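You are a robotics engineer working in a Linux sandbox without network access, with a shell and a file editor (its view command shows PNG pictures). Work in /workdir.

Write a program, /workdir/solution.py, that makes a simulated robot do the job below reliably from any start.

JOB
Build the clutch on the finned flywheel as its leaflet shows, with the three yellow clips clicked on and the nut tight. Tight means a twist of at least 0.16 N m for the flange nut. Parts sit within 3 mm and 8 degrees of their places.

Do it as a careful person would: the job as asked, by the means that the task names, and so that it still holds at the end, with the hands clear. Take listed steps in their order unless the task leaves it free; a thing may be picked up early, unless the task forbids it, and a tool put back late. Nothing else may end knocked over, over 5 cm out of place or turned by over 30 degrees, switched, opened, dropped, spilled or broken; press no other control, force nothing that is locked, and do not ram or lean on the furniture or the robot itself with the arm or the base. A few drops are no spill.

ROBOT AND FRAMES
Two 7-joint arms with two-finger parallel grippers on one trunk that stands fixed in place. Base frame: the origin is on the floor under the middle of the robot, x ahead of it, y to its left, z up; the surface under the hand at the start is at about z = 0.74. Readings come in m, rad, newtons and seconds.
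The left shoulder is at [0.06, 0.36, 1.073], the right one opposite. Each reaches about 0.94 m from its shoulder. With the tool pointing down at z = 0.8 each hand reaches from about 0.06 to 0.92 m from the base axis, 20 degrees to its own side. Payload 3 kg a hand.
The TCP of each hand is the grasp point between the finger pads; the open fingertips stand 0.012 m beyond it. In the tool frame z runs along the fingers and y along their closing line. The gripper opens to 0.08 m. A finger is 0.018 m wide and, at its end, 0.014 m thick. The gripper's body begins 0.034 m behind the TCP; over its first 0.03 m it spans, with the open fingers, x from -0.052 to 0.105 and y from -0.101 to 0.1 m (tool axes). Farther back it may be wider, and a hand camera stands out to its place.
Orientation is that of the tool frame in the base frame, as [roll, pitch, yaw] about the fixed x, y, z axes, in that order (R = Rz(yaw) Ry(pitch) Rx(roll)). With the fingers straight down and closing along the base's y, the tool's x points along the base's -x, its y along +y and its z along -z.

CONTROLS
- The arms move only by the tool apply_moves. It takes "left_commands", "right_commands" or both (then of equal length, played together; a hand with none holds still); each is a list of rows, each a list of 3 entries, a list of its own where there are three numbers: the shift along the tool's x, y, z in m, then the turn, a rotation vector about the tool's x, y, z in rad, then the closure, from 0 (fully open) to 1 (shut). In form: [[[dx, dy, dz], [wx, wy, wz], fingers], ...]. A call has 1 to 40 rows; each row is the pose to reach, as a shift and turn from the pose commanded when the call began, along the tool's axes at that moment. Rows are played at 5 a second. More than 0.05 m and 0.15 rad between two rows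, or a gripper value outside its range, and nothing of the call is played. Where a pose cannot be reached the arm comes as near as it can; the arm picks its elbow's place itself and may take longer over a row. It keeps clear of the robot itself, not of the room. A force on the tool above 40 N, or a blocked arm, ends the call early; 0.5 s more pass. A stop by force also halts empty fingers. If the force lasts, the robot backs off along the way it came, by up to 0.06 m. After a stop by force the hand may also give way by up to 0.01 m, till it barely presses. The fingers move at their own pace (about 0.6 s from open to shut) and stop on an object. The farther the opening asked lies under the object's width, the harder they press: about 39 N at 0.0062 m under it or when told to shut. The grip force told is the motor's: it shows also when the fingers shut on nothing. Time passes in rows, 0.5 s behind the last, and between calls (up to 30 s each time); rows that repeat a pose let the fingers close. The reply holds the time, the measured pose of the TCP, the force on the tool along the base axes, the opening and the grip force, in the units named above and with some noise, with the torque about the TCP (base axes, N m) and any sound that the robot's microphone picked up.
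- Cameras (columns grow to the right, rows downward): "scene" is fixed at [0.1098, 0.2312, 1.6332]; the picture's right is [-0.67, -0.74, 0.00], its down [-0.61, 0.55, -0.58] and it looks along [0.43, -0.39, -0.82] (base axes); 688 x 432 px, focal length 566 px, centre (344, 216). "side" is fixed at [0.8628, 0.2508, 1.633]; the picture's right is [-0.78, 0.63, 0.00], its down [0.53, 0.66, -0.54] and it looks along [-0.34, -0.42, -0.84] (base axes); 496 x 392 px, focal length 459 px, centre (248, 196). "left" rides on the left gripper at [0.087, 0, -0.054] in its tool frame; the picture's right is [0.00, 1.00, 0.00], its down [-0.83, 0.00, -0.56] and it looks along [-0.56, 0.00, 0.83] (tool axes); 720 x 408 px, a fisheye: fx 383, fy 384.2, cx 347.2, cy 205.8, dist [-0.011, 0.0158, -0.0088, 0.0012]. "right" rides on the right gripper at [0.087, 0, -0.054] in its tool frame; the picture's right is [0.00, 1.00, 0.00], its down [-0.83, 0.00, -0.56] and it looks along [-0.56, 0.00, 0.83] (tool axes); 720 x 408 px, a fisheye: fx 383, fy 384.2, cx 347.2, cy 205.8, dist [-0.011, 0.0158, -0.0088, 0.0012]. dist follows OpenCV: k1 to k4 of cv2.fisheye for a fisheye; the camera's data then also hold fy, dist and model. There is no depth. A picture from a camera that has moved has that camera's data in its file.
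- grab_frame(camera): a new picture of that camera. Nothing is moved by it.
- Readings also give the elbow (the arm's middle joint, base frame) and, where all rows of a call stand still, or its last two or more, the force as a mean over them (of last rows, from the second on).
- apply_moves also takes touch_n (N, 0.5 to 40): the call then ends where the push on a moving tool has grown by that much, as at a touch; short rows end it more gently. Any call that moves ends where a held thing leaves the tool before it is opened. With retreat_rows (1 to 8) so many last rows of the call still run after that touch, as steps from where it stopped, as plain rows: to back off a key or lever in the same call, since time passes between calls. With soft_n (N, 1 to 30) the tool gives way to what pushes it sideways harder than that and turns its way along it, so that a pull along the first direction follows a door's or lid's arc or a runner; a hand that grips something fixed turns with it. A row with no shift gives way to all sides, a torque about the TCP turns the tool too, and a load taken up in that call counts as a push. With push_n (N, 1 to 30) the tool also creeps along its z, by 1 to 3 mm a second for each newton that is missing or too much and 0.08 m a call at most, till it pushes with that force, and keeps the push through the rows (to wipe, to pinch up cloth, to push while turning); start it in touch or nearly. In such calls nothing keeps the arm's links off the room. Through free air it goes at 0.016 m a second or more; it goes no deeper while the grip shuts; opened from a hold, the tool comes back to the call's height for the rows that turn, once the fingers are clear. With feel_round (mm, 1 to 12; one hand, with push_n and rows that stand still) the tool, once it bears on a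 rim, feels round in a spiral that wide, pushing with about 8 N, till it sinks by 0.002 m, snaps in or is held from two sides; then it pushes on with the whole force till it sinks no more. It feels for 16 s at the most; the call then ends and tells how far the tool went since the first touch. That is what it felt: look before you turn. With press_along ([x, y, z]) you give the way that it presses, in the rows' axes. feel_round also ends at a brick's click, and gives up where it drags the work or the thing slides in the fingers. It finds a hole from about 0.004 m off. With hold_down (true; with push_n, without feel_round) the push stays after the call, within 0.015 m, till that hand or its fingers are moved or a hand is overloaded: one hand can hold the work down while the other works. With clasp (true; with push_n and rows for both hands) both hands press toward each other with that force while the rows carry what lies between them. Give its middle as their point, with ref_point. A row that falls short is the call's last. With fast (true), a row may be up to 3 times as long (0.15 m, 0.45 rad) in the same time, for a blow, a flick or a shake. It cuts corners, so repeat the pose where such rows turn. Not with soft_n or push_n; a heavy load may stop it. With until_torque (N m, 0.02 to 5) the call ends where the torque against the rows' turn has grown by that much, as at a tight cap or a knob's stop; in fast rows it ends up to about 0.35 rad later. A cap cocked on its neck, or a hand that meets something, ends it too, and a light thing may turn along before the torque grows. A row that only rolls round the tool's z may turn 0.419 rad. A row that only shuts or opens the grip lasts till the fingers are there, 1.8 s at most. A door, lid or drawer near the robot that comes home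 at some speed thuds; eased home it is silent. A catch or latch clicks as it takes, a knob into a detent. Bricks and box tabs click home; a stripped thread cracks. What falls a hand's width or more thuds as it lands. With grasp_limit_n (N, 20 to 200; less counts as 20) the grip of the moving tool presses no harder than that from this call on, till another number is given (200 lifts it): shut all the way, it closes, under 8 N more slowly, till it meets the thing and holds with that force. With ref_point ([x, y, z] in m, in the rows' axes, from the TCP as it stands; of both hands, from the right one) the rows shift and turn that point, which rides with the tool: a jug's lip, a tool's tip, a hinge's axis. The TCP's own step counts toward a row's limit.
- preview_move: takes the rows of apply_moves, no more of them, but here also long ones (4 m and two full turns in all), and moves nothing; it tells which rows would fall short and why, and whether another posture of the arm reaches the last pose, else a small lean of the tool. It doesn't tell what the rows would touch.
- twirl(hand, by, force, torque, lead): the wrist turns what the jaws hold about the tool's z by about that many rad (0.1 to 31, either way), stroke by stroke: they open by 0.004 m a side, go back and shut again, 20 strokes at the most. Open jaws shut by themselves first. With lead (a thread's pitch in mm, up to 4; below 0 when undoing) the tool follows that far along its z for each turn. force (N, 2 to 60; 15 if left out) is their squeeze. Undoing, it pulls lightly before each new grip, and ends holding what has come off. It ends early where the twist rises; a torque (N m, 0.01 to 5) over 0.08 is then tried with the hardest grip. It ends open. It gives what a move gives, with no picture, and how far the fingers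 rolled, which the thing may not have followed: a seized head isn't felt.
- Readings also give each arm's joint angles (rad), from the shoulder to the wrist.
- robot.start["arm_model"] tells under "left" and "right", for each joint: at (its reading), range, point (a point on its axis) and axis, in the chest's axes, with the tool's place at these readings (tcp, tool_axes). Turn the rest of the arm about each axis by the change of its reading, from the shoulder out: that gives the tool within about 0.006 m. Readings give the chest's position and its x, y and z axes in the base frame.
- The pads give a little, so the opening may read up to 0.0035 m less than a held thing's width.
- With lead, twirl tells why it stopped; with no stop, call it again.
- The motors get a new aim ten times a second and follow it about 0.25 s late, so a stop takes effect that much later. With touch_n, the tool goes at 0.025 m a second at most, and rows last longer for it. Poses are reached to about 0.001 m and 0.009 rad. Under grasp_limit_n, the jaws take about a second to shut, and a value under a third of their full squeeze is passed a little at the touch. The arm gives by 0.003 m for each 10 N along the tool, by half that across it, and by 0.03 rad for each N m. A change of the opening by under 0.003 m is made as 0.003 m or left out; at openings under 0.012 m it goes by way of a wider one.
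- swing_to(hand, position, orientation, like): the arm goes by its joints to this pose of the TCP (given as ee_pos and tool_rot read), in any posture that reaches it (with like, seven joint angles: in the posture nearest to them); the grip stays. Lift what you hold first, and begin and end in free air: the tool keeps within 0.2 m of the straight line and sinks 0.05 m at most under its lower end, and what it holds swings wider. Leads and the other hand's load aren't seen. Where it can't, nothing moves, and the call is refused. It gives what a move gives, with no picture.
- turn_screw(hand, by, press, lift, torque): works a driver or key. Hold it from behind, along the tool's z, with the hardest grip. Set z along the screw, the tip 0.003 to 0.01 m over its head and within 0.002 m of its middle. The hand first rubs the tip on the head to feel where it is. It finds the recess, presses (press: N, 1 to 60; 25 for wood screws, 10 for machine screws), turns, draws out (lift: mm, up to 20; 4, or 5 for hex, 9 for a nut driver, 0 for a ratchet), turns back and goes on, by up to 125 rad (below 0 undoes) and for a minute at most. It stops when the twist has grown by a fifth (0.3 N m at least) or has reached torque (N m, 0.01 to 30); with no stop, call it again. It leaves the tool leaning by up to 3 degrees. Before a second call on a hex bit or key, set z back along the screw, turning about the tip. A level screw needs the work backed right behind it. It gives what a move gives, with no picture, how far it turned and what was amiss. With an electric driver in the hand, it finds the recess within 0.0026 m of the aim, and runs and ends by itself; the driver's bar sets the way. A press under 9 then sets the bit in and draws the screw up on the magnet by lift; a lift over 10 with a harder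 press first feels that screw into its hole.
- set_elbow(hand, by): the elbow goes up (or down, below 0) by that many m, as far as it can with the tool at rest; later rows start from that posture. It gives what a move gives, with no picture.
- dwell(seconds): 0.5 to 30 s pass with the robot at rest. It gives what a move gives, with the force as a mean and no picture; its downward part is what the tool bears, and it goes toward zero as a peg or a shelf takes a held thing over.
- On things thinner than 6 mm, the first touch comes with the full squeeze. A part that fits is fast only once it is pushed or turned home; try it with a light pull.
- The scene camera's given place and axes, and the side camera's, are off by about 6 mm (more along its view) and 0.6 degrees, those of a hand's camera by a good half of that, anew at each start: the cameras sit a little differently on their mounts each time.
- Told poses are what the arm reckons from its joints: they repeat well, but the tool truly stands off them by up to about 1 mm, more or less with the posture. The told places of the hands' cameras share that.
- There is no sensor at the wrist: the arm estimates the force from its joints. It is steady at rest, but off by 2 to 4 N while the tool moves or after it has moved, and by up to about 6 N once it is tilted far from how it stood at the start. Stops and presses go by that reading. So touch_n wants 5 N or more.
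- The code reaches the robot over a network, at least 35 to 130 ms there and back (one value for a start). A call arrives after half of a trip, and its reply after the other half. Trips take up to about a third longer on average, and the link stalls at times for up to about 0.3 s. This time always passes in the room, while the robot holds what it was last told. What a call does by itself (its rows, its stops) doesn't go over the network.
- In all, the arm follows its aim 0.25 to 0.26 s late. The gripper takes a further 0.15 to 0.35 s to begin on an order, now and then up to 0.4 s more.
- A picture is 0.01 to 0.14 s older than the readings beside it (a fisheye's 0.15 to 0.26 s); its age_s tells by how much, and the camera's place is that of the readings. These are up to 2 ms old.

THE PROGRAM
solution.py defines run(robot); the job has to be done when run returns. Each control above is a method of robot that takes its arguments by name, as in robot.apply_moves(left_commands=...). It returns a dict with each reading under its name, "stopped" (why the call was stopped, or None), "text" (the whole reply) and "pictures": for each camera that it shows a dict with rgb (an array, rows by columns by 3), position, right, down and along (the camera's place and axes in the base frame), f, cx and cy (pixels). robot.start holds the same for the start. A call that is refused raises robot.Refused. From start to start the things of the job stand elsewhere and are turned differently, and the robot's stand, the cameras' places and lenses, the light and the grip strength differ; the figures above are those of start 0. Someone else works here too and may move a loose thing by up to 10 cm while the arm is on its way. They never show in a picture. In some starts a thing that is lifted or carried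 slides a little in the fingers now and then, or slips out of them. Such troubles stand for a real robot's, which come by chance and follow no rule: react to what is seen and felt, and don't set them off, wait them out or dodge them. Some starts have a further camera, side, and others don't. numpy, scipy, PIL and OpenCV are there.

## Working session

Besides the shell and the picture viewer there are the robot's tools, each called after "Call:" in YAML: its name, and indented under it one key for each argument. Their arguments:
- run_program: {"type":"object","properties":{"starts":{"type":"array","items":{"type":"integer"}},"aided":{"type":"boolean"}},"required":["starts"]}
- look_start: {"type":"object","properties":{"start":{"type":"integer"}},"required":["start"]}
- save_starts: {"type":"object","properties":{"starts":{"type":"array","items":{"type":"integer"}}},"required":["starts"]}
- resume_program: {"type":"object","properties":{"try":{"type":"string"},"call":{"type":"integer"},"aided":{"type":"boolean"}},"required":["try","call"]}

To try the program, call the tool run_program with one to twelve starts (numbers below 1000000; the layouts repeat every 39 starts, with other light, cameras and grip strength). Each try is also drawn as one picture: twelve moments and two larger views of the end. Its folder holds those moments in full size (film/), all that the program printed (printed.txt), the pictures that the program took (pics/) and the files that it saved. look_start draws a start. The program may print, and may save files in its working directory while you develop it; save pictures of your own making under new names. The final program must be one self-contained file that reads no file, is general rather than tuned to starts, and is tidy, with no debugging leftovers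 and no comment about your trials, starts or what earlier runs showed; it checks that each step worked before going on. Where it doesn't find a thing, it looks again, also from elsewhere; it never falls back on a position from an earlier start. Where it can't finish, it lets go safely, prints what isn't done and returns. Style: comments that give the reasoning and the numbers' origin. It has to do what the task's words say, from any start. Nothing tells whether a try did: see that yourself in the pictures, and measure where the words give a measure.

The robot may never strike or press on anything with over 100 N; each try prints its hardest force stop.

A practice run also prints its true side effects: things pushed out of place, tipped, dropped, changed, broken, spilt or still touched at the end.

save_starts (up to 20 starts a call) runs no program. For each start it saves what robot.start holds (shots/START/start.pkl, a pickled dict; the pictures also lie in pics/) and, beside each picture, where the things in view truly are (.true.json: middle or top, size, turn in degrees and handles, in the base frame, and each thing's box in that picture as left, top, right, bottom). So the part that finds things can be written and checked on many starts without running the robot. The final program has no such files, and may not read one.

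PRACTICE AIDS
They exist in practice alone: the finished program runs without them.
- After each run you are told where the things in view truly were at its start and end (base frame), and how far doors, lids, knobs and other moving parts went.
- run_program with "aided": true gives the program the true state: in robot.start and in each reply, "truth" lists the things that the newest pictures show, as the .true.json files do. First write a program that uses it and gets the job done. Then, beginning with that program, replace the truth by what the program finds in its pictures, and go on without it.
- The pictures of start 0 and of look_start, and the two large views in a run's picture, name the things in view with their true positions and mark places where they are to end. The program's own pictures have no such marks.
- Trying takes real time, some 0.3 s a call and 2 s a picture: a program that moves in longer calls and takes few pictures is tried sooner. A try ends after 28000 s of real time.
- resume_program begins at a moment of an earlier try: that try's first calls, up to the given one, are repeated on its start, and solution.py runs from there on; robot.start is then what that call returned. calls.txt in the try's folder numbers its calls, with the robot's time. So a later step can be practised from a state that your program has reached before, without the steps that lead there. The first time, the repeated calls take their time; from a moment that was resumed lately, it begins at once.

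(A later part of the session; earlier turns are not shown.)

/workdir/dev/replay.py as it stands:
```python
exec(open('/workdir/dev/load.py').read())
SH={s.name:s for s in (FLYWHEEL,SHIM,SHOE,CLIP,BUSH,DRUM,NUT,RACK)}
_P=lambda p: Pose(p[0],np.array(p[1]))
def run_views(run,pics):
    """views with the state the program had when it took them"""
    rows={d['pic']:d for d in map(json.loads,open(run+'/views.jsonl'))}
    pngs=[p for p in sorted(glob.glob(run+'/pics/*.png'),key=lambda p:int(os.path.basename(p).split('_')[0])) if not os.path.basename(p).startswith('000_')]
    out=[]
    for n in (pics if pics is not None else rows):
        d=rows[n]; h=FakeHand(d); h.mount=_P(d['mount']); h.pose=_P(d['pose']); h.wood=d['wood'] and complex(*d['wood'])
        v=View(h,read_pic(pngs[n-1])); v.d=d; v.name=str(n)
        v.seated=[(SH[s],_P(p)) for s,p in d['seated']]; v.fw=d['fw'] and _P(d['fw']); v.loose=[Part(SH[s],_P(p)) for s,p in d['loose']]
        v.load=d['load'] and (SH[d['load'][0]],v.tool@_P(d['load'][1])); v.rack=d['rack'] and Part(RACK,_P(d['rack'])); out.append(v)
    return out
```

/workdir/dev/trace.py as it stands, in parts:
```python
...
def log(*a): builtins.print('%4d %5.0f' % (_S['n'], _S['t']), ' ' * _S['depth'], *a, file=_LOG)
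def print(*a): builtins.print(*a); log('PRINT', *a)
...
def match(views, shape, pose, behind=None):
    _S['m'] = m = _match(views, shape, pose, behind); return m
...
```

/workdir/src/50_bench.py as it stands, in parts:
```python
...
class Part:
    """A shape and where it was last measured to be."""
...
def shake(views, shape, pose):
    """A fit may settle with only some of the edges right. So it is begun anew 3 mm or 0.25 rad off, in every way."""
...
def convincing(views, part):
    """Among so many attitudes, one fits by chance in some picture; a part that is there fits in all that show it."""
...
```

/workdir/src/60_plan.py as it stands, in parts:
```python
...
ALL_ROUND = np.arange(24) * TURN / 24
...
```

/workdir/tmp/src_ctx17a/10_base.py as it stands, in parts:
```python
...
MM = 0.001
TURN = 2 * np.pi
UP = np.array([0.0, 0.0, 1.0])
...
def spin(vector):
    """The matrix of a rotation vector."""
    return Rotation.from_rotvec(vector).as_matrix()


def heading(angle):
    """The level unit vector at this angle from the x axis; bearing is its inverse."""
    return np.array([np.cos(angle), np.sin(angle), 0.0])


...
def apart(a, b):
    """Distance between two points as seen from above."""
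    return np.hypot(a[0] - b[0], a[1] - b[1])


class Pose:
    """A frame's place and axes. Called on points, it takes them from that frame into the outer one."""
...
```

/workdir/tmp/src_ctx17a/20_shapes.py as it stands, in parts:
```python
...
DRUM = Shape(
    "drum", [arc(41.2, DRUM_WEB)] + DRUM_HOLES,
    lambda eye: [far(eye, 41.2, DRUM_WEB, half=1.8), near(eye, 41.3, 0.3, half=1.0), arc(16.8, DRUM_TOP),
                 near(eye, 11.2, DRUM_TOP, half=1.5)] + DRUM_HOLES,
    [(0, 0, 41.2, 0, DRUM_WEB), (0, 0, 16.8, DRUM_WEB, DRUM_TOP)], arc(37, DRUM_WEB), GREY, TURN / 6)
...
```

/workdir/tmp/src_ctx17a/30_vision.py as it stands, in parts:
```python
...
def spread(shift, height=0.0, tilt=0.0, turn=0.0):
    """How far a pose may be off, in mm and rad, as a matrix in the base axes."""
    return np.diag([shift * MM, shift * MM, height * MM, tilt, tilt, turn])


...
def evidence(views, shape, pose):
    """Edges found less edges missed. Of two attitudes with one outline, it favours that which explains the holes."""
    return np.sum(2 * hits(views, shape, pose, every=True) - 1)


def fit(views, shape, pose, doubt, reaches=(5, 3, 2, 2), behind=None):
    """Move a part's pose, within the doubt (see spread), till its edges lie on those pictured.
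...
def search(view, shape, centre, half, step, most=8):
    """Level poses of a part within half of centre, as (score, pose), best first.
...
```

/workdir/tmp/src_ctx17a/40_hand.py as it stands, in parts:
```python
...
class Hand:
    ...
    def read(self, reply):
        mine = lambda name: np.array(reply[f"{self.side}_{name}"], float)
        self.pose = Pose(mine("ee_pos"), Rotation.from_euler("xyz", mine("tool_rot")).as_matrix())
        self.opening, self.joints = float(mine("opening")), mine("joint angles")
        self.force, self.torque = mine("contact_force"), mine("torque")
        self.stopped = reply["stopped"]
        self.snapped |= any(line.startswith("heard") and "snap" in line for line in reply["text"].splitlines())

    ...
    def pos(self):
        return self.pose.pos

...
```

```bash
cd /workdir && for s in 219 222; do f=runs/074_start$s/log.txt; n=$(grep "Setback.*flats" $f | awk '{print $1}'); grep -v "route ->\|swing" $f | awk -v n=$n '($1>=n-24 && $1<=n)' | cut -c1-150 | head -50; done
```

```text
 567   691    look -> pic 131 yaw 3.14 lean 0.00
 567   691      refit nut [-0.   0.1 -0. ] m0.96
 567   691    load nut [-0.3 -0.  17.3] shift [-0.  -0.1 -0. ] tilt 0.01 m0.96 
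 567   691    measure_flywheel -> [ 707.8 -189.8    1.9] y102.2 t0.00 m0.74
 567   691   line_up -> goal [ 708.  -189.8   81.2] off [ 0.2 -0.2 14.3]
 568   694    . r [ 707.9 -189.3   88.9] o18.3 g44 F [-1.2, 1.3, 1.5] Tz -0.17 e-325 {'touch_n': 5} ['stopped in row 10 (right hand): the force on the
 568   694   lower -> 7.7
 569   696   . r [ 708.7 -189.7   88.1] o18.3 g45 F [-1.2, -0.1, 0.0] Tz -0.12 e-209  
 570   698   . r [ 708.7 -189.8   88.1] o26.4 g0 F [-1.2, 0.7, 0.2] Tz -0.11 e-209  
 571   699   . r [ 707.6 -190.   115.1] o26.4 g0 F [0.0, 0.5, -0.6] Tz -0.06 e-214  
 571   699   make_sure nut
 576   710     look -> pic 132 yaw 3.14 lean 0.00
 576   710     measure_flywheel -> [ 709.6 -191.2    1.4] y98.7 t0.00 m0.56
 576   710    find_on_seat -> nut [ 0.5 -0.4  8.4] y-87.4 t0.01 m0.76 
 577   711    . r [ 693.5 -189.4  115.9] o30.4 g0 F [-0.1, 0.3, 0.6] Tz 0.07 e-295  
 578   713    . r [ 709.5 -190.8   88.6] o30.4 g0 F [-0.7, -0.4, 1.0] Tz -0.1 e-286  
 579   715    . r [ 709.4 -190.7   88.7] o20.5 g46 F [-0.4, -0.1, 1.0] Tz -0.13 e-286  
 580   716    . r [ 709.4 -190.7   88.7] o30.4 g0 F [-0.7, -0.4, 1.0] Tz -0.14 e-286  
 581   717    . r [ 709.7 -191.6   88.9] o30.4 g0 F [-0.1, 0.2, 0.5] Tz -0.14 e-281  
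 582   719    . r [ 709.3 -190.9   88.8] o20.8 g45 F [0.0, 0.4, 0.7] Tz -0.12 e-281  
 583   721    . r [ 709.3 -190.9   88.8] o29.8 g0 F [0.0, -0.2, 0.7] Tz -0.09 e-281  
 584   722    . r [ 709.4 -190.8   89. ] o29.8 g0 F [0.1, -0.1, -0.1] Tz -0.19 e-286  
 585   723    . r [ 709.2 -191.    88.5] o20.1 g45 F [0.1, -0.6, -0.1] Tz -0.21 e-285  
 586   725    . r [ 709.2 -191.    88.5] o30.1 g0 F [0.0, -0.4, -0.1] Tz -0.24 e-285  
 587   725    . r [ 709.3 -191.4   88.6] o30.1 g0 F [-0.2, -0.5, 0.0] Tz -0.03 e-282  
 588   727    . r [ 709.2 -191.1   88.5] o20.8 g45 F [-0.3, -0.1, 0.0] Tz -0.02 e-282  
 589   728    . r [ 709.2 -191.    88.5] o29.8 g0 F [-0.3, -0.3, 0.0] Tz -0.02 e-282  
 590   729    . r [ 709.3 -191.1   89.4] o29.8 g0 F [-0.8, 0.3, 0.0] Tz -0.13 e-289  
 590   729  PRINT Setback 2: the jaws do not meet the nut's flats.
 578   781     . r [ 681.9 -178.6   77.8] o19.7 g25 F [0.1, -2.7, 1.4] Tz 0.11 e-297 {'push_n': 16, 'until_torque': 0.3} ['stopped in row 14 (right ha
 580   782     look -> pic 124 yaw 2.43 lean -0.00
 580   782      locate -> True drum [ 681.4 -178.3   22.1] y-0.4 t0.00 m0.57 
 580   782     locate_by_drum -> [ 681.4 -178.3   -0. ] y28.9 t0.00
 581   786     . r [ 683.7 -179.5   77.4] o20.9 g25 F [-0.3, -4.9, 14.8] Tz 0.24 e-290 {'push_n': 16} 
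 582   787     . r [ 683.7 -179.5   77.4] o20.9 g24 F [-0.2, -4.5, 15.0] Tz 0.06 e-290  
 583   788     . r [ 683.6 -179.5   77.4] o20.9 g25 F [3.8, -3.1, 5.1] Tz 0.06 e-290  
 585   789     look -> pic 125 yaw 2.18 lean -0.00
 585   789      locate -> True drum [ 682.2 -177.2   22. ] y-2.4 t0.00 m0.54 
 585   789     locate_by_drum -> [ 682.2 -177.2   -0. ] y26.9 t0.00
 585   789    pull_tight -> False
 586   791    . r [ 683.6 -179.6   77.3] o29.9 g0 F [1.5, -1.3, 0.1] Tz -0.02 e-290  
 587   792    . r [ 681.7 -177.9   78.6] o29.9 g0 F [0.3, -1.4, 1.2] Tz -0.04 e-324  
 589   793     look -> pic 126 yaw 3.23 lean -0.00
 589   793     measure_flywheel -> [ 682.5 -176.6    0.2] y27.2 t0.00 m0.82
 589   793    find_on_seat -> nut [-0.1 -0.1  0.7] y-112.5 t0.00 m0.64 
 590   794    . r [ 682.9 -176.6   79.8] o29.9 g0 F [0.1, -2.5, 2.7] Tz -0.02 e-324  
 591   796    . r [ 682.6 -177.    79.7] o20.9 g25 F [-1.1, -1.1, 0.5] Tz -0.01 e-325  
 592   798    . r [ 682.6 -177.    79.7] o29.9 g0 F [-0.4, -1.8, 0.5] Tz -0.02 e-325  
 593   798    . r [ 682.5 -176.5   80.2] o29.9 g0 F [1.1, -1.8, 1.9] Tz -0.17 e-313  
 594   800    . r [ 682.6 -176.8   80.2] o20.9 g25 F [1.5, -3.1, 1.0] Tz -0.18 e-313  
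 595   802    . r [ 682.6 -176.9   80.2] o29.9 g0 F [0.1, -0.8, 0.4] Tz -0.16 e-315  
 596   803    . r [ 682.4 -176.5   80.3] o29.9 g0 F [-0.6, -2.0, -0.5] Tz -0.12 e-323  
 597   804    . r [ 682.4 -176.8   80.2] o20.9 g25 F [0.1, -1.3, 0.3] Tz -0.05 e-324  
 598   806    . r [ 682.4 -176.8   80.2] o29.9 g0 F [0.2, -1.5, 0.4] Tz -0.07 e-324  
 599   806    . r [ 682.6 -177.4   79.8] o29.9 g0 F [0.3, -1.5, 1.9] Tz -0.02 e-316  
 600   808    . r [ 682.5 -177.    79.9] o20.9 g25 F [-0.1, -1.8, 2.5] Tz -0.03 e-316  
 601   810    . r [ 682.5 -177.    79.9] o29.9 g0 F [-0.1, -1.8, 2.3] Tz -0.01 e-316  
 602   811    . r [ 682.4 -176.2   80.4] o29.9 g0 F [1.6, 0.6, 1.9] Tz -0.07 e-325  
 602   811  PRINT Setback 1: the jaws do not meet the nut's flats.
```

```bash
cd /workdir && cat tmp/v.py; python3 tmp/v.py 074_start229 188 189 190 191; cat src/20_shapes.py | sed -n 1,222p
```

```text
exec(open('/workdir/dev/replay.py').read())
run=sys.argv[1]; pics=[int(x) for x in sys.argv[2:]]
vs=run_views('runs/'+run,pics)
dev_sheet('tmp/v.png',[dev_draw(v,[],sc=1,tag=v.name) for v in vs],2)

# ---------------------------------------------------------------------------
# The parts. Sizes are in mm, measured in calibrated pictures of the kit; a
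# part's origin is in the middle of its underside.
# ---------------------------------------------------------------------------

RING = 25.35            # radius on which the flywheel's pins stand
GUIDE = 1.257           # from a pivot pin anticlockwise to its shoe's guide pin
DISC_TOP = 20.0         # this and the following: heights above the flywheel's underside
PIVOT_TOP = 39.6
COLLAR_TOP = 30.0
SHAFT_TOP = 60.0
STUD_TOP = 72.5
DRUM_SEAT = 22.0
THIRDS = np.arange(3) * TURN / 3

# Colours on a scale where white is 0 and the table 1 (see View.colour), each with the leeway for shade and glare.
WOOD_CHROMA = 0.25 + 0.28j
WOOD = (1.05, 0.33)
SHADED_WOOD = (1.48 + 0.15j, 0.27)
GREY = (0.2, 0.45)
COPPER = (2.05 - 0.15j, 0.73)
BRONZE = (1.8 + 0.8j, 0.7)
YELLOW = (2.4 + 1.4j, 1.2)


def arc(radius, z, start=0.0, end=TURN, at=(0, 0), count=None):
    """Points on a level circle, each with the direction in which the edge runs."""
    count = count or int(np.clip(radius * abs(end - start) / 1.5, 8, 60))
    a = start + (np.arange(count) + 0.5) * (end - start) / count
    c, s, o = np.cos(a), np.sin(a), np.zeros(count)
    return np.c_[(at[0] + radius * c) * MM, (at[1] + radius * s) * MM, o + z * MM, -s, c, o]


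def line(a, b, count=5):
    """The same for a straight edge. Its ends are left out, as other edges meet it there."""
    a, b = np.array(a, float), np.array(b, float)
    along = (b - a) / np.linalg.norm(b - a)
    points = a + np.linspace(0.15, 0.85, count)[:, None] * (b - a)
    return np.c_[points * MM, np.tile(along, (count, 1))]


def polygon(corners, z, count=5):
    return np.vstack([line((*a[:2], z), (*b[:2], z), count)
                      for a, b in zip(corners, np.roll(corners, 1, axis=0))])


def facing(eye, at=(0, 0)):
    """The bearing of the eye (in m) from a point (in mm)."""
    return bearing(eye[:2] / MM - np.asarray(at)[:2])


def near(eye, radius, z, at=(0, 0), half=1.3):
    """The stretch of a circle that is turned toward the eye."""
    a = facing(eye, at)
    return arc(radius, z, a - half, a + half, at)


def far(eye, radius, z, at=(0, 0), half=1.6):
    """The stretch that is turned away. Rims are chamfered, so it is often another circle that shows there."""
    a = facing(eye, at) + np.pi
    return arc(radius, z, a - half, a + half, at)


def flanks(eye, radius, low, high, at=(0, 0), count=5):
    """The two outlines of an upright cylinder."""
    half = np.arccos(min(1.0, radius / max(apart(eye / MM, at), 1e-6)))
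    feet = [np.asarray(at)[:2] + radius * heading(facing(eye, at) + s * half)[:2] for s in (1, -1)]
    return np.vstack([line((*foot, low), (*foot, high), count) for foot in feet])


def moved(edges, pose):
    return np.c_[pose(edges[:, :3]), edges[:, 3:] @ pose.axes.T]


class Shape:
    """What a part looks like.

    face     edges of its level top face, which look the same from everywhere
    sides    function of the eye: edges that shift with the point of view
    solids   upright cylinders (x, y, radius, low, high) that make up its bulk
    skin     points on its top where its colour shows
    colour   that colour and its leeway
    period   turn after which it looks the same; 0 for a round part
    under    further edges, which show when it lies on its side or on its head
    """

    def __init__(self, name, face, sides, solids, skin, colour, period=0.0, under=()):
        self.name, self.face, self.sides, self.period = name, np.vstack(face), sides, period
        self.skin, self.colour, self.under = skin[:, :3], colour, list(under)
        self.solids = np.array(solids, float) * MM
        self.height = self.solids[:, 4].max()
        self.middle = np.append(self.solids[:, :2].mean(axis=0), 0.0)
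        self.radius = max(apart(s, self.middle) + s[2] for s in self.solids)

    def edges(self, eye, every=False):
        """The edges for an eye at this place in the part's frame; with every, those underneath too."""
        return np.vstack(self.sides(eye) + self.under * bool(every))


def hidden(points, eye, solids):
    """Which of the points lie behind one of the cylinders."""
    ray = eye - points
    x, y, radius, low, high = solids.T[:, :, None]
    rise = np.where(abs(ray[:, 2]) < 1e-6, 1e-6, ray[:, 2])
    # The stretch of each ray that lies between a cylinder's ends, and how near it comes to the axis there.
    ends = np.sort([(low - points[:, 2]) / rise, (high - 0.3 * MM - points[:, 2]) / rise], axis=0)
    first, last = np.maximum(ends[0], 0), np.minimum(ends[1], 1)
    dx, dy = x - points[:, 0], y - points[:, 1]
    s = (dx * ray[:, 0] + dy * ray[:, 1]) / (ray[:, 0] ** 2 + ray[:, 1] ** 2 + 1e-12)
    s = np.clip(s, first, last)
    miss = np.hypot(dx - s * ray[:, 0], dy - s * ray[:, 1])
    # The 0.3 mm keep a cylinder from hiding its own outline.
    return ((first < last) & (miss < radius - 0.3 * MM)).any(axis=0)


PIVOTS = [RING * heading(a)[:2] for a in THIRDS]
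GUIDES = [RING * heading(a + GUIDE)[:2] for a in THIRDS]


def disc_sides(eye):
    return [far(eye, 50.5, 19.6, half=2.0), near(eye, 50.9, 18.9, half=1.0), near(eye, 51, 4.0, half=0.8)]


def flywheel_sides(eye):
    edges = disc_sides(eye) + [near(eye, 12.8, DISC_TOP), far(eye, 12.85, 29.55),
                               flanks(eye, 5.85, 36, 59, count=9), flanks(eye, 3.95, 63, 71)]
    for pivot, guide in zip(PIVOTS, GUIDES):
        edges += [flanks(eye, 3.9, 21, 38, pivot, 8), far(eye, 2.6, PIVOT_TOP, pivot, 1.0)[::2],
                  flanks(eye, 1.85, 23, 30, guide, 3)]
    return edges


# What shows of the flywheel whatever is on it: its rim, beside a bulk as large as the drum.
DISC = Shape("flywheel", [arc(50, 19.8)], disc_sides,
             [(0, 0, 50.8, 0, 19.0), (0, 0, 41, 20, 46)], arc(46, DISC_TOP), GREY)
FLYWHEEL = Shape(
    "flywheel", [DISC.face], flywheel_sides,
    [(0, 0, 50.8, 0, 19.0), (0, 0, 12.7, 20, 30), (0, 0, 5.9, 30, SHAFT_TOP), (0, 0, 4, 60, STUD_TOP)]
    + [(*p, 3.9, 20, 38.5) for p in PIVOTS] + [(*g, 1.9, 20, 31) for g in GUIDES],
    DISC.skin, GREY, TURN / 3)

SHIM_THICK = 1.5
SHIM = Shape(
    "shim", [arc(8.4, SHIM_THICK), arc(4.4, SHIM_THICK)],
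    lambda eye: [far(eye, 8.4, SHIM_THICK, half=1.9), near(eye, 4.55, SHIM_THICK, half=1.7)],
    [(0, 0, 8.4, 0, SHIM_THICK)], arc(6.4, SHIM_THICK), COPPER)

# The shims lie on the ribs of a wooden rack, or have slid off them. Its x axis runs along it.
RIBS, RIB_TOP, RACK_TOP = (-46, 0, 46), 15.0, 6.0
RACK_FACE = [polygon([(x - 5, -13), (x + 5, -13), (x + 5, 13), (x - 5, 13)], RIB_TOP) for x in RIBS]
RACK = Shape(
    "rack", RACK_FACE,
    lambda eye: RACK_FACE + [line((-60, s * 13, RACK_TOP), (60, s * 13, RACK_TOP), 24) for s in (1, -1)]
    + [line((s * 60, -13, RACK_TOP), (s * 60, 13, RACK_TOP), 8) for s in (1, -1)],
    [(x, y, 5, RACK_TOP, RIB_TOP) for x in RIBS for y in (-9, 0, 9)]
    + [(x, 0, 13, 0, RACK_TOP) for x in range(-48, 49, 12)],
    line((-60, 0, RACK_TOP), (60, 0, RACK_TOP), 24), (1.2, 0.5), np.pi)

# A shoe's origin is the centre of its curve, which comes to lie on the shaft.
SHOE_TOP = 11.8
SHOE_TURN = 0.558       # the direction square to its length
# Its two holes, the pivot's boss, the inner curve, the outer one with its lining, the blunt end, the white arrow.
SHOE_FACE = [
    arc(4.3, SHOE_TOP, at=PIVOTS[0]), arc(2.85, SHOE_TOP, at=GUIDES[0]),
    arc(8.55, SHOE_TOP, -3.0, 0.0, PIVOTS[0]), arc(16.4, SHOE_TOP, 0.05, 1.45),
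    arc(34.0, SHOE_TOP - 0.2, 0.0, 1.45), arc(36.3, SHOE_TOP - 0.3, 0.3, 1.45),
    line((*17 * heading(1.53)[:2], SHOE_TOP), (*34 * heading(1.53)[:2], SHOE_TOP), 8),
    polygon([(25.1, 14.3), (19.0, 10.8), (15.5, 20.3)], SHOE_TOP, 4)]
SHOE = Shape(
    "shoe", SHOE_FACE, lambda eye: SHOE_FACE,
    [(*PIVOTS[0], 8.4, 0, SHOE_TOP)]
    + [(*26.4 * heading(a)[:2], 9.7, 0, SHOE_TOP) for a in (0.35, 0.65, 0.95, 1.25)],
    arc(30.5, SHOE_TOP, 0.2, 1.4), GREY, TURN, [edges * (1, 1, 0, 1, 1, 1) for edges in SHOE_FACE[:-1]])

# A clip is a cap that is open at its lower end.
CLIP_TOP = 8.7
CLIP_FLIPPED = Pose(CLIP_TOP * MM * UP, spin((np.pi, 0, 0)))
CLIP = Shape(
    "clip", [arc(6.7, CLIP_TOP)],
    lambda eye: [far(eye, 6.55, 8.5, half=1.3), near(eye, 6.85, 0), flanks(eye, 6.85, 0, 8, count=4)],
    [(0, 0, 6.85, 0, CLIP_TOP)], arc(4, CLIP_TOP), YELLOW, under=[arc(6.85, 0), arc(6.55, 8.5), arc(4.1, 0)])

# The bush stands on its wider end.
BUSH_FLANGE, BUSH_TOP = 13.8, 32.0
BUSH = Shape(
    "bush", [arc(9.8, BUSH_TOP), arc(6.45, BUSH_TOP)],
    lambda eye: [far(eye, 9.5, BUSH_TOP), near(eye, 6.45, BUSH_TOP, half=1.5),
                 flanks(eye, 10.45, 15, 30, count=7), flanks(eye, 13.85, 0, 12), near(eye, 13.85, 0)],
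    [(0, 0, 13.85, 0, BUSH_FLANGE), (0, 0, 10.45, BUSH_FLANGE, BUSH_TOP)], arc(8.2, BUSH_TOP), BRONZE,
    under=[arc(13.85, 0), arc(6.45, 0), arc(13.85, BUSH_FLANGE), arc(9.8, BUSH_TOP)])

# The drum stands on its open side; its web has six holes round the hub.
DRUM_WEB, DRUM_TOP = 23.7, 39.1
DRUM_HOLES = [arc(5.4, DRUM_WEB, at=27.8 * heading(a), count=10) for a in np.arange(6) * TURN / 6]
DRUM = Shape(
    "drum", [arc(41.2, DRUM_WEB)] + DRUM_HOLES,
    lambda eye: [far(eye, 41.2, DRUM_WEB, half=1.8), near(eye, 41.3, 0.3, half=1.0), arc(16.8, DRUM_TOP),
                 near(eye, 11.2, DRUM_TOP, half=1.5)] + DRUM_HOLES,
    [(0, 0, 41.2, 0, DRUM_WEB), (0, 0, 16.8, DRUM_WEB, DRUM_TOP)], arc(37, DRUM_WEB), GREY, TURN / 6)

# The nut's x axis is square to a pair of its flats, 19 mm apart.
NUT_TOP = 14.0
NUT_FACE = [polygon([11.0 * heading((k + 0.5) * TURN / 6) for k in range(6)], NUT_TOP), arc(4.2, NUT_TOP)]
NUT = Shape(
    "nut", NUT_FACE,
    lambda eye: NUT_FACE + [arc(13.45, 2.6)],
    [(0, 0, 13.4, 0, 2.6), (0, 0, 10.4, 2.6, NUT_TOP)], arc(7, NUT_TOP), GREY, TURN / 6,
    [arc(13.45, 0), arc(4.2, 0)])


def assembly(seated, pending=None):
    """The flywheel with these (shape, seat) pairs on it, as one shape. A pending one only hides things."""
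    def sides(eye):
        return flywheel_sides(eye) + [moved(shape.edges(seat.inverse()(eye)), seat) for shape, seat in seated]

    solids = [FLYWHEEL.solids] + [
        np.c_[seat(shape.solids[:, :3] * (1, 1, 0))[:, :2], shape.solids[:, 2], shape.solids[:, 3:] + seat.pos[2]]
        for shape, seat in seated + [pending] * bool(pending)]
    whole = Shape("flywheel", [DISC.face], sides, np.vstack(solids) / MM, DISC.skin, GREY, TURN / 3)
    whole.middle, whole.radius = DISC.middle, DISC.radius
    return whole
```

View /workdir/tmp/v.png

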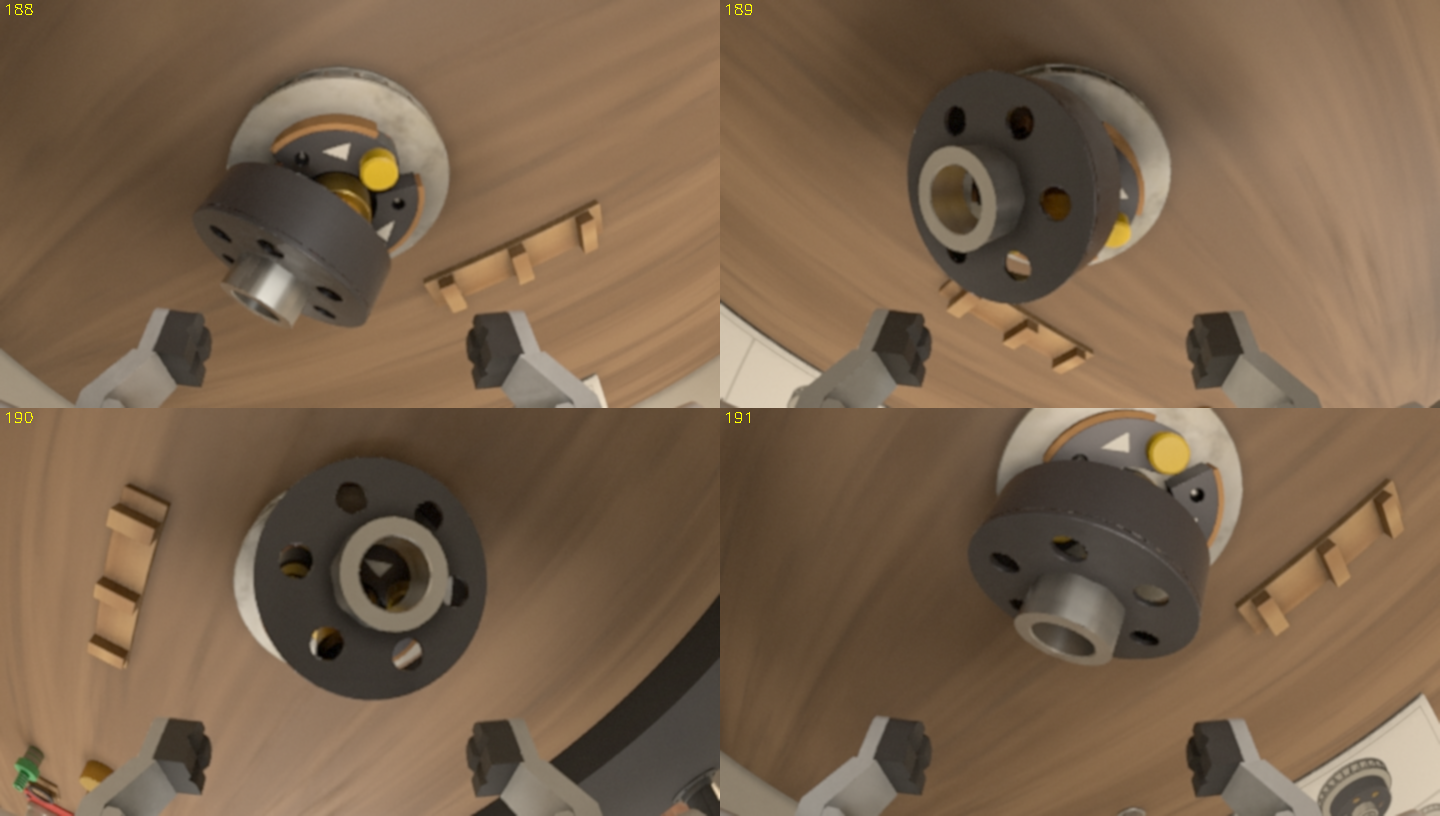

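```bash
cd /workdir && sed -n 1,278p src/30_vision.py; grep "study -> drum" runs/0[5-7]*/log.txt | cut -c1-150 | awk '!s[$1 $7]++' | head -30
```

```text
# ---------------------------------------------------------------------------
# Pictures
# ---------------------------------------------------------------------------

TIP = 12 * MM           # the fingertips stand this far beyond the TCP
WIDE = 80 * MM
UPRIGHT = 0.25          # a part that is tilted by more has fallen over, or leans on something


def box(xs, ys, zs):
    """The corners, in m, of a box that is given in mm."""
    return np.array([(x, y, z) for x in xs for y in ys for z in zs], float) * MM


def camera_pose(picture):
    axes = np.array([picture["right"], picture["down"], picture["along"]]).T
    return Pose(picture["position"], Rotation.from_matrix(axes).as_matrix())


class View:
    """One picture of a hand's fisheye camera."""

    def __init__(self, hand, picture):
        self.hand, self.tool, self.opening = hand, hand.pose, hand.opening
        self.focal = np.array([picture["f"], picture.get("fy", picture["f"])])
        self.centre = np.array([picture["cx"], picture["cy"]])
        self.dist = np.append(np.asarray(picture["dist"])[::-1], 1.0)
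        # In logarithms an edge is as strong in shade as in light; the 12 grey
        # levels that are added keep the grain of black areas from counting.
        smooth = cv2.GaussianBlur(picture["rgb"].astype(np.float32), (0, 0), 0.7)
        self.image = np.log(smooth + 12)
        tone = np.log(cv2.GaussianBlur(smooth, (0, 0), 0.7) + 3)
        self.chroma = tone[..., :2] - tone[..., 1:]     # red over green, and green over blue
        # Pixels that may be measured: all but the border and the fingers, whose pads and roots are boxes in mm.
        self.clear = np.zeros(smooth.shape[:2], np.uint8)
        self.clear[3:-3, 3:-3] = 1
        half = self.opening / 2 / MM
        for s in (1, -1):
            pad = box((-9, 9), (s * half, s * (half + 14)), (-7, 11))
            root = box((-11, 11), (s * (half + 14), s * (half + 27)), (-27,))
            self.cover(self.tool(pad))
            self.cover(self.tool(np.vstack([box((-9, 9), (s * (half + 6), s * (half + 15)), (-6,)), root])))

    @property
    def camera(self):
        return self.tool @ self.hand.mount

    def project(self, points):
        """Pixels of points in the base frame, by OpenCV's fisheye model."""
        q = self.camera.inverse()(points)
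        r = np.hypot(q[..., 0], q[..., 1]) + 1e-12
        angle = np.arctan2(r, q[..., 2])
        return q[..., :2] * (angle * np.polyval(self.dist, angle ** 2) / r)[..., None] * self.focal + self.centre

    def cover(self, points):
        """Leave out of all measurements what lies behind these points, with 2 pixels for the blur."""
        hull = cv2.convexHull(np.round(self.project(points)).astype(np.int32))
        cv2.fillConvexPoly(self.clear, hull, 0)
        cv2.polylines(self.clear, [hull], True, 0, 5)

    @staticmethod
    def sample(image, pixels, smooth=cv2.INTER_LINEAR):
        grid = np.atleast_2d(pixels[..., 0]), np.atleast_2d(pixels[..., 1])
        values = cv2.remap(image, *(g.astype(np.float32) for g in grid), smooth)
        return values.reshape(pixels.shape[:-1] + image.shape[2:])

    def shows(self, pixels):
        return self.sample(self.clear, pixels, cv2.INTER_NEAREST) > 0

    def colour(self, pixels=None):
        """The chroma at these pixels, or at all, as one complex number.

        A camera's cast adds the same to every chroma, so it is taken out by comparing with the table's.
        """
        chroma = self.chroma if pixels is None else self.sample(self.chroma, pixels)
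        return 1 + (chroma @ (1, 1j) - self.hand.wood) / WOOD_CHROMA

    def tinted(self, pixels, colour):
        """Whether the pixels are of this colour. Shade deepens a strong one, which does not count against it."""
        (tint, leeway), seen = colour, self.colour(pixels)
        if abs(tint) > 1.5:
            seen /= np.maximum(abs(seen / tint), 1)
        return self.shows(pixels) & (abs(seen - tint) < leeway)

    def wooden(self, pixels):
        return self.tinted(pixels, WOOD) | self.tinted(pixels, SHADED_WOOD)

    def misses(self, edges, reach):
        """Look across each edge for its image, up to reach pixels either way.

        Returns how far off it lies (NaN where there is none), and by how many
        pixels a shift of the point along the base axes would close that gap.
        """
        points = edges[:, :3]
        pixels = self.project(points)
        slope = np.stack([self.project(points + 1e-5 * e) - pixels for e in np.eye(3)], axis=2) / 1e-5
        along = np.einsum("nij,nj->ni", slope, edges[:, 3:])
        along /= np.linalg.norm(along, axis=1, keepdims=True) + 1e-9
        across = along[:, ::-1] * (1, -1)
        steps = np.arange(-reach - 1, reach + 1.1, 0.5)
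        track = pixels[:, None] + steps[:, None] * across[:, None]
        # Three tracks side by side calm the grain.
        profile = sum(self.sample(self.image, track + s * along[:, None], cv2.INTER_CUBIC) for s in (-1, 0, 1)) / 3
        grey = np.exp(profile)
        change = np.linalg.norm(grey[:, 2:] - grey[:, :-2], axis=2) / grey.mean(axis=(1, 2))[:, None]
        before, here, after = change[:, :-2], change[:, 1:-1], change[:, 2:]
        steps = steps[2:-2]
        # Of several edges take a strong and near one; 0.05 is twice the grain.
        merit = np.where((here >= before) & (here > after) & (here > 0.05),
                         np.minimum(here, 0.3) * np.exp(-(steps / reach) ** 2), 0)
        best = np.arange(len(points)), merit.argmax(axis=1)
        # A parabola through the peak places it to a fraction of a pixel.
        bend = before[best] - 2 * here[best] + after[best]
        gap = steps[best[1]] + 0.25 * (before[best] - after[best]) / np.minimum(bend, -1e-9)
        return np.where(merit[best] > 0, gap, np.nan), np.einsum("ni,nij->nj", across, slope)


def corners(shape, pose):
    """For each cylinder of a part, the points round its two rims."""
    rim = np.array([heading(a) for a in np.arange(24) * TURN / 24])
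    return [pose(np.vstack([rim * radius + (x, y, z) for z in (low, high)]))
            for x, y, radius, low, high in shape.solids]


def visible_edges(view, shape, pose, behind=None, every=False):
    """The part's edges that this picture can show, in the base frame.

    behind is another (shape, pose) that may hide some of them.
    """
    eye = pose.inverse()(view.camera.pos)
    edges = shape.edges(eye, every or pose.tilt > UPRIGHT)
    edges = moved(edges[~hidden(edges[:, :3], eye, shape.solids)], pose)
    if behind:
        back = behind[1].inverse()
        edges = edges[~hidden(back(edges[:, :3]), back(view.camera.pos), behind[0].solids)]
    return edges[view.shows(view.project(edges[:, :3]))] if len(edges) else edges


def solve(rows, gaps, prior, reach):
    """Least squares in which stray edges count little; unknowns are in units of their spread."""
    step = np.zeros(len(prior))
    for scale in (reach, reach / 2, max(reach / 4, 0.5), max(reach / 4, 0.5)):
        # Neighbouring points of an edge err alike, so each counts as good to 1 px.
        weight = 1 / (1 + ((gaps - rows @ step) / scale) ** 2)
        step = np.linalg.solve(rows.T @ (rows * weight[:, None]) + np.eye(len(prior)),
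                               rows.T @ (gaps * weight) - prior)
    return step


def spread(shift, height=0.0, tilt=0.0, turn=0.0):
    """How far a pose may be off, in mm and rad, as a matrix in the base axes."""
    return np.diag([shift * MM, shift * MM, height * MM, tilt, tilt, turn])


def hits(views, shape, pose, behind=None, every=False):
    """For each point on the part's edges, whether the pictures show it within a pixel of its place."""
    return np.concatenate([[]] + [abs(view.misses(edges, 2)[0]) < 1 for view in views
                                  if len(edges := visible_edges(view, shape, pose, behind, every))])


def match(views, shape, pose, behind=None):
    """The share of the edges that are where they should be; it takes 15 points for a full score."""
    found = hits(views, shape, pose, behind)
    return found.sum() / max(len(found), 15)


def likeliest(views, shape, poses, behind=None):
    return max(poses, key=lambda pose: match(views, shape, pose, behind), default=None)


def evidence(views, shape, pose):
    """Edges found less edges missed. Of two attitudes with one outline, it favours that which explains the holes."""
    return np.sum(2 * hits(views, shape, pose, every=True) - 1)


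def fit(views, shape, pose, doubt, reaches=(5, 3, 2, 2), behind=None):
    """Move a part's pose, within the doubt (see spread), till its edges lie on those pictured.

    reaches says for each round how many pixels away an edge is still looked for.
    """
    total = np.zeros(6)
    for reach in reaches:
        rows, gaps = [np.zeros((0, 6))], [np.zeros(0)]
        for view in views:
            edges = visible_edges(view, shape, pose, behind)
            if len(edges):
                gap, pull = view.misses(edges, reach)
                found = ~np.isnan(gap)
                rows.append(np.c_[pull, np.cross(edges[:, :3] - pose.pos, pull)][found] @ doubt)
                gaps.append(gap[found])
        step = solve(np.vstack(rows), np.concatenate(gaps), total, reach)
        total += step
        pose = pose.nudged(doubt @ step)
    return pose


def refit(view, shape, pose, doubt, way):
    """Fit a part that is probably still at this pose, but may have moved by some mm along this way.

    Another place has to match clearly better, since one edge of a part may pass for the next.
    """
    poses = [fit([view], shape, Pose(pose.pos + slide * MM * way, pose.axes), doubt) for slide in (0, -3, 3, -6, 6)]
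    return max(poses, key=lambda p: match([view], shape, p) + 0.12 * (p is poses[0]))


def search(view, shape, centre, half, step, most=8):
    """Level poses of a part within half of centre, as (score, pose), best first.

    The picture is redrawn as seen from above at the height of the part's top
    face, where that face has the same outline wherever it lies. Edges are
    compared by direction alone, as glare can make a dark part a bright one.
    """
    size = fft.next_fast_len(int(2 * (half + shape.radius) / step) + 4)
    offsets = (np.arange(size) - size // 2) * step
    x, y = np.meshgrid(centre[0] + offsets, centre[1] + offsets, indexing="ij")
    pixels = view.project(np.stack([x, y, np.full_like(x, centre[2] + shape.face[0, 2])], axis=-1))
    above = cv2.GaussianBlur(view.sample(view.image, pixels), (0, 0), 0.8)
    slope = cv2.Sobel(above, -1, 0, 1, scale=1 / 8) + 1j * cv2.Sobel(above, -1, 1, 0, scale=1 / 8)
    field = (slope ** 2).sum(axis=2)      # squaring makes opposite directions equal
    # Any edge well above the grain, 0.04, counts alike.
    field *= ndimage.binary_erosion(view.shows(pixels), iterations=2) / (abs(field) + 0.04 ** 2)
    spectrum = fft.fft2(field.astype(np.complex64))
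    # From one turn to the next, the part's rim moves by 2.5 steps, which the blur bridges.
    turns = max(1, int(shape.period * shape.radius / (2.5 * step)))
    best, best_yaw = np.zeros((size, size)), np.zeros((size, size))
    for yaw in np.arange(turns) * shape.period / turns:
        edges = moved(shape.face - np.r_[shape.middle, 0, 0, 0], Pose.flat((0, 0, 0), yaw))
        pattern = np.zeros((size, size), np.complex64)
        np.add.at(pattern, tuple(np.round(edges[:, :2].T / step).astype(int)), -(edges[:, 3] + 1j * edges[:, 4]) ** 2)
        score = fft.ifft2(spectrum * fft.fft2(pattern).conj()).real / len(edges)
        best_yaw[score > best] = yaw
        best = np.maximum(best, score)
    best[np.maximum(abs(x - centre[0]), abs(y - centre[1])) > half] = 0
    # The score is about the share of the outline that shows; a quarter makes a place worth a fit.
    peaks = np.argwhere((best > 0.25) & (best == ndimage.maximum_filter(best, int(shape.radius / step) | 1)))
    peaks = sorted(map(tuple, peaks), key=lambda p: -best[p])[:most]
    return [(best[p], Pose.flat((x[p], y[p], centre[2]), best_yaw[p]) @ Pose(-shape.middle)) for p in peaks]


def turn_to_match(views, shape, pose):
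    """Try a round part's turn in steps of 2 degrees, for its pins or holes."""
    return likeliest(views, shape, [Pose.flat(pose.pos, yaw) for yaw in np.arange(0, shape.period, np.radians(2))])


def pad_edges(view):
    """Straight edges of the black finger pads: a target fixed to the tool (mm, as pictured).

    They run so that the pad lies on the same side of each.
    """
    half, edges = view.opening / 2 / MM, []
    for s in (1, -1):
        ends = [[(9, s * (half + 2), 9.4), (9, s * (half + 9.5), 9.4)],
                [(9, s * (half + 9.15), 9), (9, s * (half + 9.15), -5)],
                [(-9, s * (half + 8), -5.45), (-9, s * (half + 1), -5.45)]]
        edges += [line(*pair[::s], count=7) for pair in ends]
    return moved(np.vstack(edges), view.tool)


def find_pads(hand, view):
    """First correction of a camera's place: of all shifts up to 13 mm, the one that fits the pads.

    That is four times its usual error. A shift scores by how much darker it is just inside the edges than outside.
    """
    edges = pad_edges(view)
    along = view.project(edges[:, :3] + 1e-4 * edges[:, 3:]) - view.project(edges[:, :3])
    inward = along[:, ::-1] * (-1, 1) / np.linalg.norm(along, axis=1, keepdims=True)
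    steps = np.arange(-13, 13.1, 0.5) * MM
    shifts = np.stack(np.meshgrid(steps, steps, steps[::2]), axis=-1).reshape(-1, 3)
    grey, scores = view.image.mean(axis=2), []
    for some in np.array_split(shifts, 16):
        pixels = view.project(edges[:, :3] - (some @ view.camera.axes.T)[:, None])
        darker = view.sample(grey, pixels - 2 * inward) - view.sample(grey, pixels + 2 * inward)
        scores.append((np.clip(darker, -0.2, 0.4) * (pixels[..., 1] < len(grey) - 3)).sum(axis=1))
    hand.mount = hand.mount @ Pose(shifts[np.concatenate(scores).argmax()])
    calibrate(hand, [view], reaches=(3, 2, 2))


runs/061_start179/log.txt: 655   767    study -> drum [ 632.4 -215.8   34. ] y-115.1 t2.87 ax [-0.26  0.04 -0.96] 
runs/061_start179/log.txt:1095  1282    study -> drum [ 633.7 -214.9   34.4] y-114.5 t2.89 ax [-0.25  0.03 -0.97] 
runs/061_start179/log.txt:1242  1458    study -> drum [ 634.1 -214.4   33.9] y-114.9 t2.86 ax [-0.27  0.06 -0.96] 
runs/064_start179/log.txt: 134   769    study -> drum [ 626.1 -214.9   11.2] y136.3 t0.28 ax [ 0.27 -0.04  0.96] 
runs/067_start182/log.txt:1804  2355    study -> drum [898.9 104.7  33.8] y-95.3 t1.21 ax [ 0.02 -0.94  0.35] 
runs/067_start190/log.txt: 985  1275    study -> drum [495.4 -54.   31.7] y-162.8 t0.90 ax [ 0.11 -0.77  0.62] 
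runs/067_start190/log.txt:1109  1425    study -> drum [495.4 -54.1  31.6] y-105.9 t0.90 ax [ 0.11 -0.77  0.62] 
runs/067_start190/log.txt:1233  1577    study -> drum [495.4 -54.1  31.7] y-162.9 t0.90 ax [ 0.11 -0.77  0.62] 
runs/067_start190/log.txt:1357  1729    study -> drum [495.4 -54.1  31.6] y-162.8 t0.90 ax [ 0.11 -0.77  0.62] 
runs/067_start190/log.txt:1481  1883    study -> drum [495.5 -54.1  31.6] y-106.1 t0.90 ax [ 0.11 -0.77  0.62] 
runs/068_start195/log.txt:1615  2118    study -> drum [ 428.6 -137.    39.6] y-104.4 t0.29 ax [ 0.21 -0.2   0.96] 
runs/068_start196/log.txt: 842  1071    study -> drum [ 601.3 -155.5   11. ] y23.8 t0.28 ax [-0.2  -0.19  0.96] 
runs/068_start197/log.txt: 749   984    study -> drum [ 491.8 -181.    32.5] y-102.6 t0.89 ax [ 0.58 -0.51  0.63] 
runs/068_start198/log.txt:1230  1656    study -> drum [623.3  34.    9. ] y170.8 t0.21 ax [0.19 0.09 0.98] 
runs/068_start198/log.txt:1246  1701    study -> drum [623.2  34.    8.9] y52.1 t0.21 ax [0.19 0.09 0.98] 
runs/071_start202/log.txt: 675   846    study -> drum [ 637.7 -147.1   36.5] y-119.3 t0.60 ax [ 0.12 -0.55  0.83] 
runs/071_start206/log.txt:1065  1334    study -> drum [ 716.7 -224.6   35.1] y59.4 t0.04 ax [-0.04 -0.01  1.  ] 
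runs/072_start210/log.txt:1228  1558    study -> drum [460.1 -77.5  39.3] y22.8 t0.28 ax [0.1  0.26 0.96] 
runs/072_start211/log.txt: 858  1069    study -> drum [ 625.2 -102.4   36.5] y-161.9 t0.07 ax [-0.05 -0.05  1.  ] 
runs/072_start211/log.txt:1092  1399    study -> drum [ 625.5 -102.7   36.5] y-162.0 t0.07 ax [-0.05 -0.05  1.  ] 
runs/072_start212/log.txt:1245  1680    study -> drum [ 579.8 -147.9   39.6] y61.4 t0.28 ax [-0.01  0.28  0.96] 
runs/072_start212/log.txt:1365  1854    study -> drum [ 579.7 -148.    39.4] y61.5 t0.28 ax [-0.01  0.28  0.96] 
runs/072_start212/log.txt:1482  2024    study -> drum [ 579.5 -147.9   39.5] y2.4 t0.28 ax [-0.01  0.28  0.96] 
runs/072_start214/log.txt: 985  1324    study -> drum [656.7 142.2  22.9] y-177.1 t0.58 ax [-0.55  0.04  0.84] 
runs/072_start215/log.txt: 963  1311    study -> drum [490.2  58.8  -0. ] y60.5 t0.00 ax [0. 0. 1.] 
runs/072_start217/log.txt:1271  1636    study -> drum [690.3   8.3  39.6] y-92.5 t0.29 ax [ 0.25 -0.14  0.96] 
runs/072_start217/log.txt:1391  1810    study -> drum [690.4   8.4  39.7] y-92.6 t0.29 ax [ 0.25 -0.14  0.96] 
runs/072_start217/log.txt:1511  1983    study -> drum [690.4   8.2  39.7] y-31.9 t0.29 ax [ 0.25 -0.14  0.96] 
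runs/072_start217/log.txt:1631  2156    study -> drum [690.4   8.2  39.6] y-92.6 t0.29 ax [ 0.25 -0.14  0.96] 
runs/072_start217/log.txt:1751  2331    study -> drum [690.4   8.4  39.5] y-92.8 t0.29 ax [ 0.25 -0.14  0.96] 
```

```bash
cd /workdir && cat > tmp/d4.py <<'EOF'
import re
exec(open('/workdir/dev/replay.py').read())
cases=[]
for f in sorted(glob.glob('runs/0[6-7]*/log.txt')):
    L=open(f).read().split('\n'); seen=0
    for i,l in enumerate(L):
        if "study ['drum']" in l and 'find_fallen' in L[i-1] and seen<(3 if '229' in f else 1):
            pics=[]; 
            for m in L[i+1:]:
                if 'look ->' in m: pics.append(int(re.search(r'pic (\d+)',m)[1]))
                if 'study ->' in m: break
            xy=np.array(re.findall(r'-?[0-9]+\.[0-9]*',l),float)[-2:]*MM
            if pics: cases.append((f[:-8],pics,xy,m.split('->')[1])); seen+=1
def starts(place):
    for tilt,way,turn in product((0,0.3,0.6,0.9),ALL_ROUND[::2],(0,1,2)):
        if tilt or not way:
            yield Pose(place+36*MM*UP+30*MM*tilt**1.4*heading(way), spin(tilt*heading(way+np.pi/2))@spin(turn*TURN/18*UP))
for run,pics,xy,res in cases:
    try: vs=run_views(run,pics)
    except Exception as e: print(run,'no pics'); continue
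    place=np.append(xy,vs[0].d['level']); t=time.time()
    ps=[fit(vs,DRUM,s,spread(8,4,0.12,0.15),(24,14,9,5,3,2)) for s in starts(place)]
    ev=sorted([evidence(vs,DRUM,p) for p in ps])[::-1]
    p=shake(vs,DRUM,max(ps,key=lambda p:evidence(vs,DRUM,p)))
    print(run[5:],'off %.0f z %.0f t%.2f m%.2f'%(apart(p.pos,place)/MM,(p.pos[2]-0.74)/MM,p.tilt,match(vs,DRUM,p)),convincing(vs,Part(DRUM,p)),np.array(ev[:8]).astype(int),'%.0fs'%(time.time()-t),'| was',res[:48],flush=True)
EOF
python3 tmp/d4.py
```

```text
061_start179 off 25 z 35 t0.95 m0.18 False [-360 -376 -381 -387 -388 -407 -411 -414] 5s | was  drum [ 632.4 -215.8   34. ] y-115.1 t2.87 ax [-
063_start179 off 33 z 28 t1.03 m0.12 False [-261 -269 -273 -274 -277 -282 -326 -327] 4s | was  None
064_start179 off 23 z 38 t0.86 m0.11 False [-310 -328 -330 -333 -359 -375 -377 -395] 4s | was  drum [ 626.1 -214.9   11.2] y136.3 t0.28 ax [ 0
067_start182 off 26 z 35 t1.13 m0.25 False [-159 -171 -184 -184 -194 -204 -205 -207] 3s | was  None
067_start183 off 33 z 32 t0.81 m0.18 False [-271 -283 -288 -304 -307 -324 -333 -345] 5s | was  None
067_start190 off 26 z 38 t0.97 m0.22 False [-255 -273 -292 -296 -307 -311 -314 -329] 5s | was  drum [495.4 -54.   31.7] y-162.8 t0.90 ax [ 0.1
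068_start194 off 11 z 38 t2.11 m0.60 False [-198 -198 -202 -242 -251 -254 -262 -269] 5s | was  None
068_start195 off 2 z 40 t0.29 m0.90 True [ 583  577  569  398 -228 -229 -230 -235] 5s | was  None
068_start196 off 26 z 26 t1.17 m0.22 False [-232 -247 -247 -275 -277 -278 -293 -298] 4s | was  None
068_start197 off 31 z 35 t0.89 m0.35 False [-245 -251 -274 -274 -280 -299 -307 -309] 4s | was  None
068_start198 off 27 z 33 t0.91 m0.18 False [-260 -263 -295 -316 -320 -321 -339 -346] 5s | was  None
068_start200 off 2 z 34 t0.07 m0.93 True [ 629  436  432 -236 -248 -251 -262 -263] 5s | was  None
071_start202 off 20 z 33 t1.09 m0.23 False [-243 -247 -250 -253 -268 -278 -279 -279] 5s | was  drum [ 637.7 -147.1   36.5] y-119.3 t0.60 ax [ 
071_start206 off 4 z 35 t0.04 m0.94 True [ 645  461  457 -277 -287 -288 -291 -293] 5s | was  drum [ 716.7 -224.6   35.1] y59.4 t0.04 ax [-0.
072_start210 off 16 z 37 t1.37 m0.13 False [-332 -335 -337 -345 -347 -350 -350 -359] 5s | was  drum [460.1 -77.5  39.3] y22.8 t0.28 ax [0.1  0
072_start211 off 4 z 36 t0.07 m0.93 True [ 624  426  419 -273 -279 -284 -304 -307] 5s | was  drum [ 625.2 -102.4   36.5] y-161.9 t0.07 ax [-
072_start212 off 4 z 40 t0.28 m0.93 True [ 596  588  401 -156 -204 -219 -219 -239] 4s | was  drum [ 579.8 -147.9   39.6] y61.4 t0.28 ax [-0.
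072_start214 off 30 z 36 t0.83 m0.18 False [-270 -279 -288 -296 -308 -310 -312 -381] 4s | was  None
072_start217 off 5 z 40 t0.29 m0.94 True [ 616 -256 -264 -266 -268 -270 -277 -284] 4s | was  drum [690.3   8.3  39.6] y-92.5 t0.29 ax [ 0.25
073_start217 off 6 z 40 t0.29 m0.95 True [ 348  261  149 -239 -248 -254 -283 -286] 5s | was  drum [690.4   8.1  39.8] y-92.7 t0.29 ax [ 0.25
074_start229 off 20 z 36 t0.59 m0.86 True [-223 -251 -258 -264 -267 -278 -285 -300] 5s | was  None
074_start229 off 12 z 39 t1.28 m0.28 False [-201 -231 -246 -293 -314 -314 -316 -316] 5s | was  None
074_start229 off 12 z 46 t1.20 m0.22 False [-249 -254 -261 -269 -270 -292 -297 -305] 5s | was  None
```

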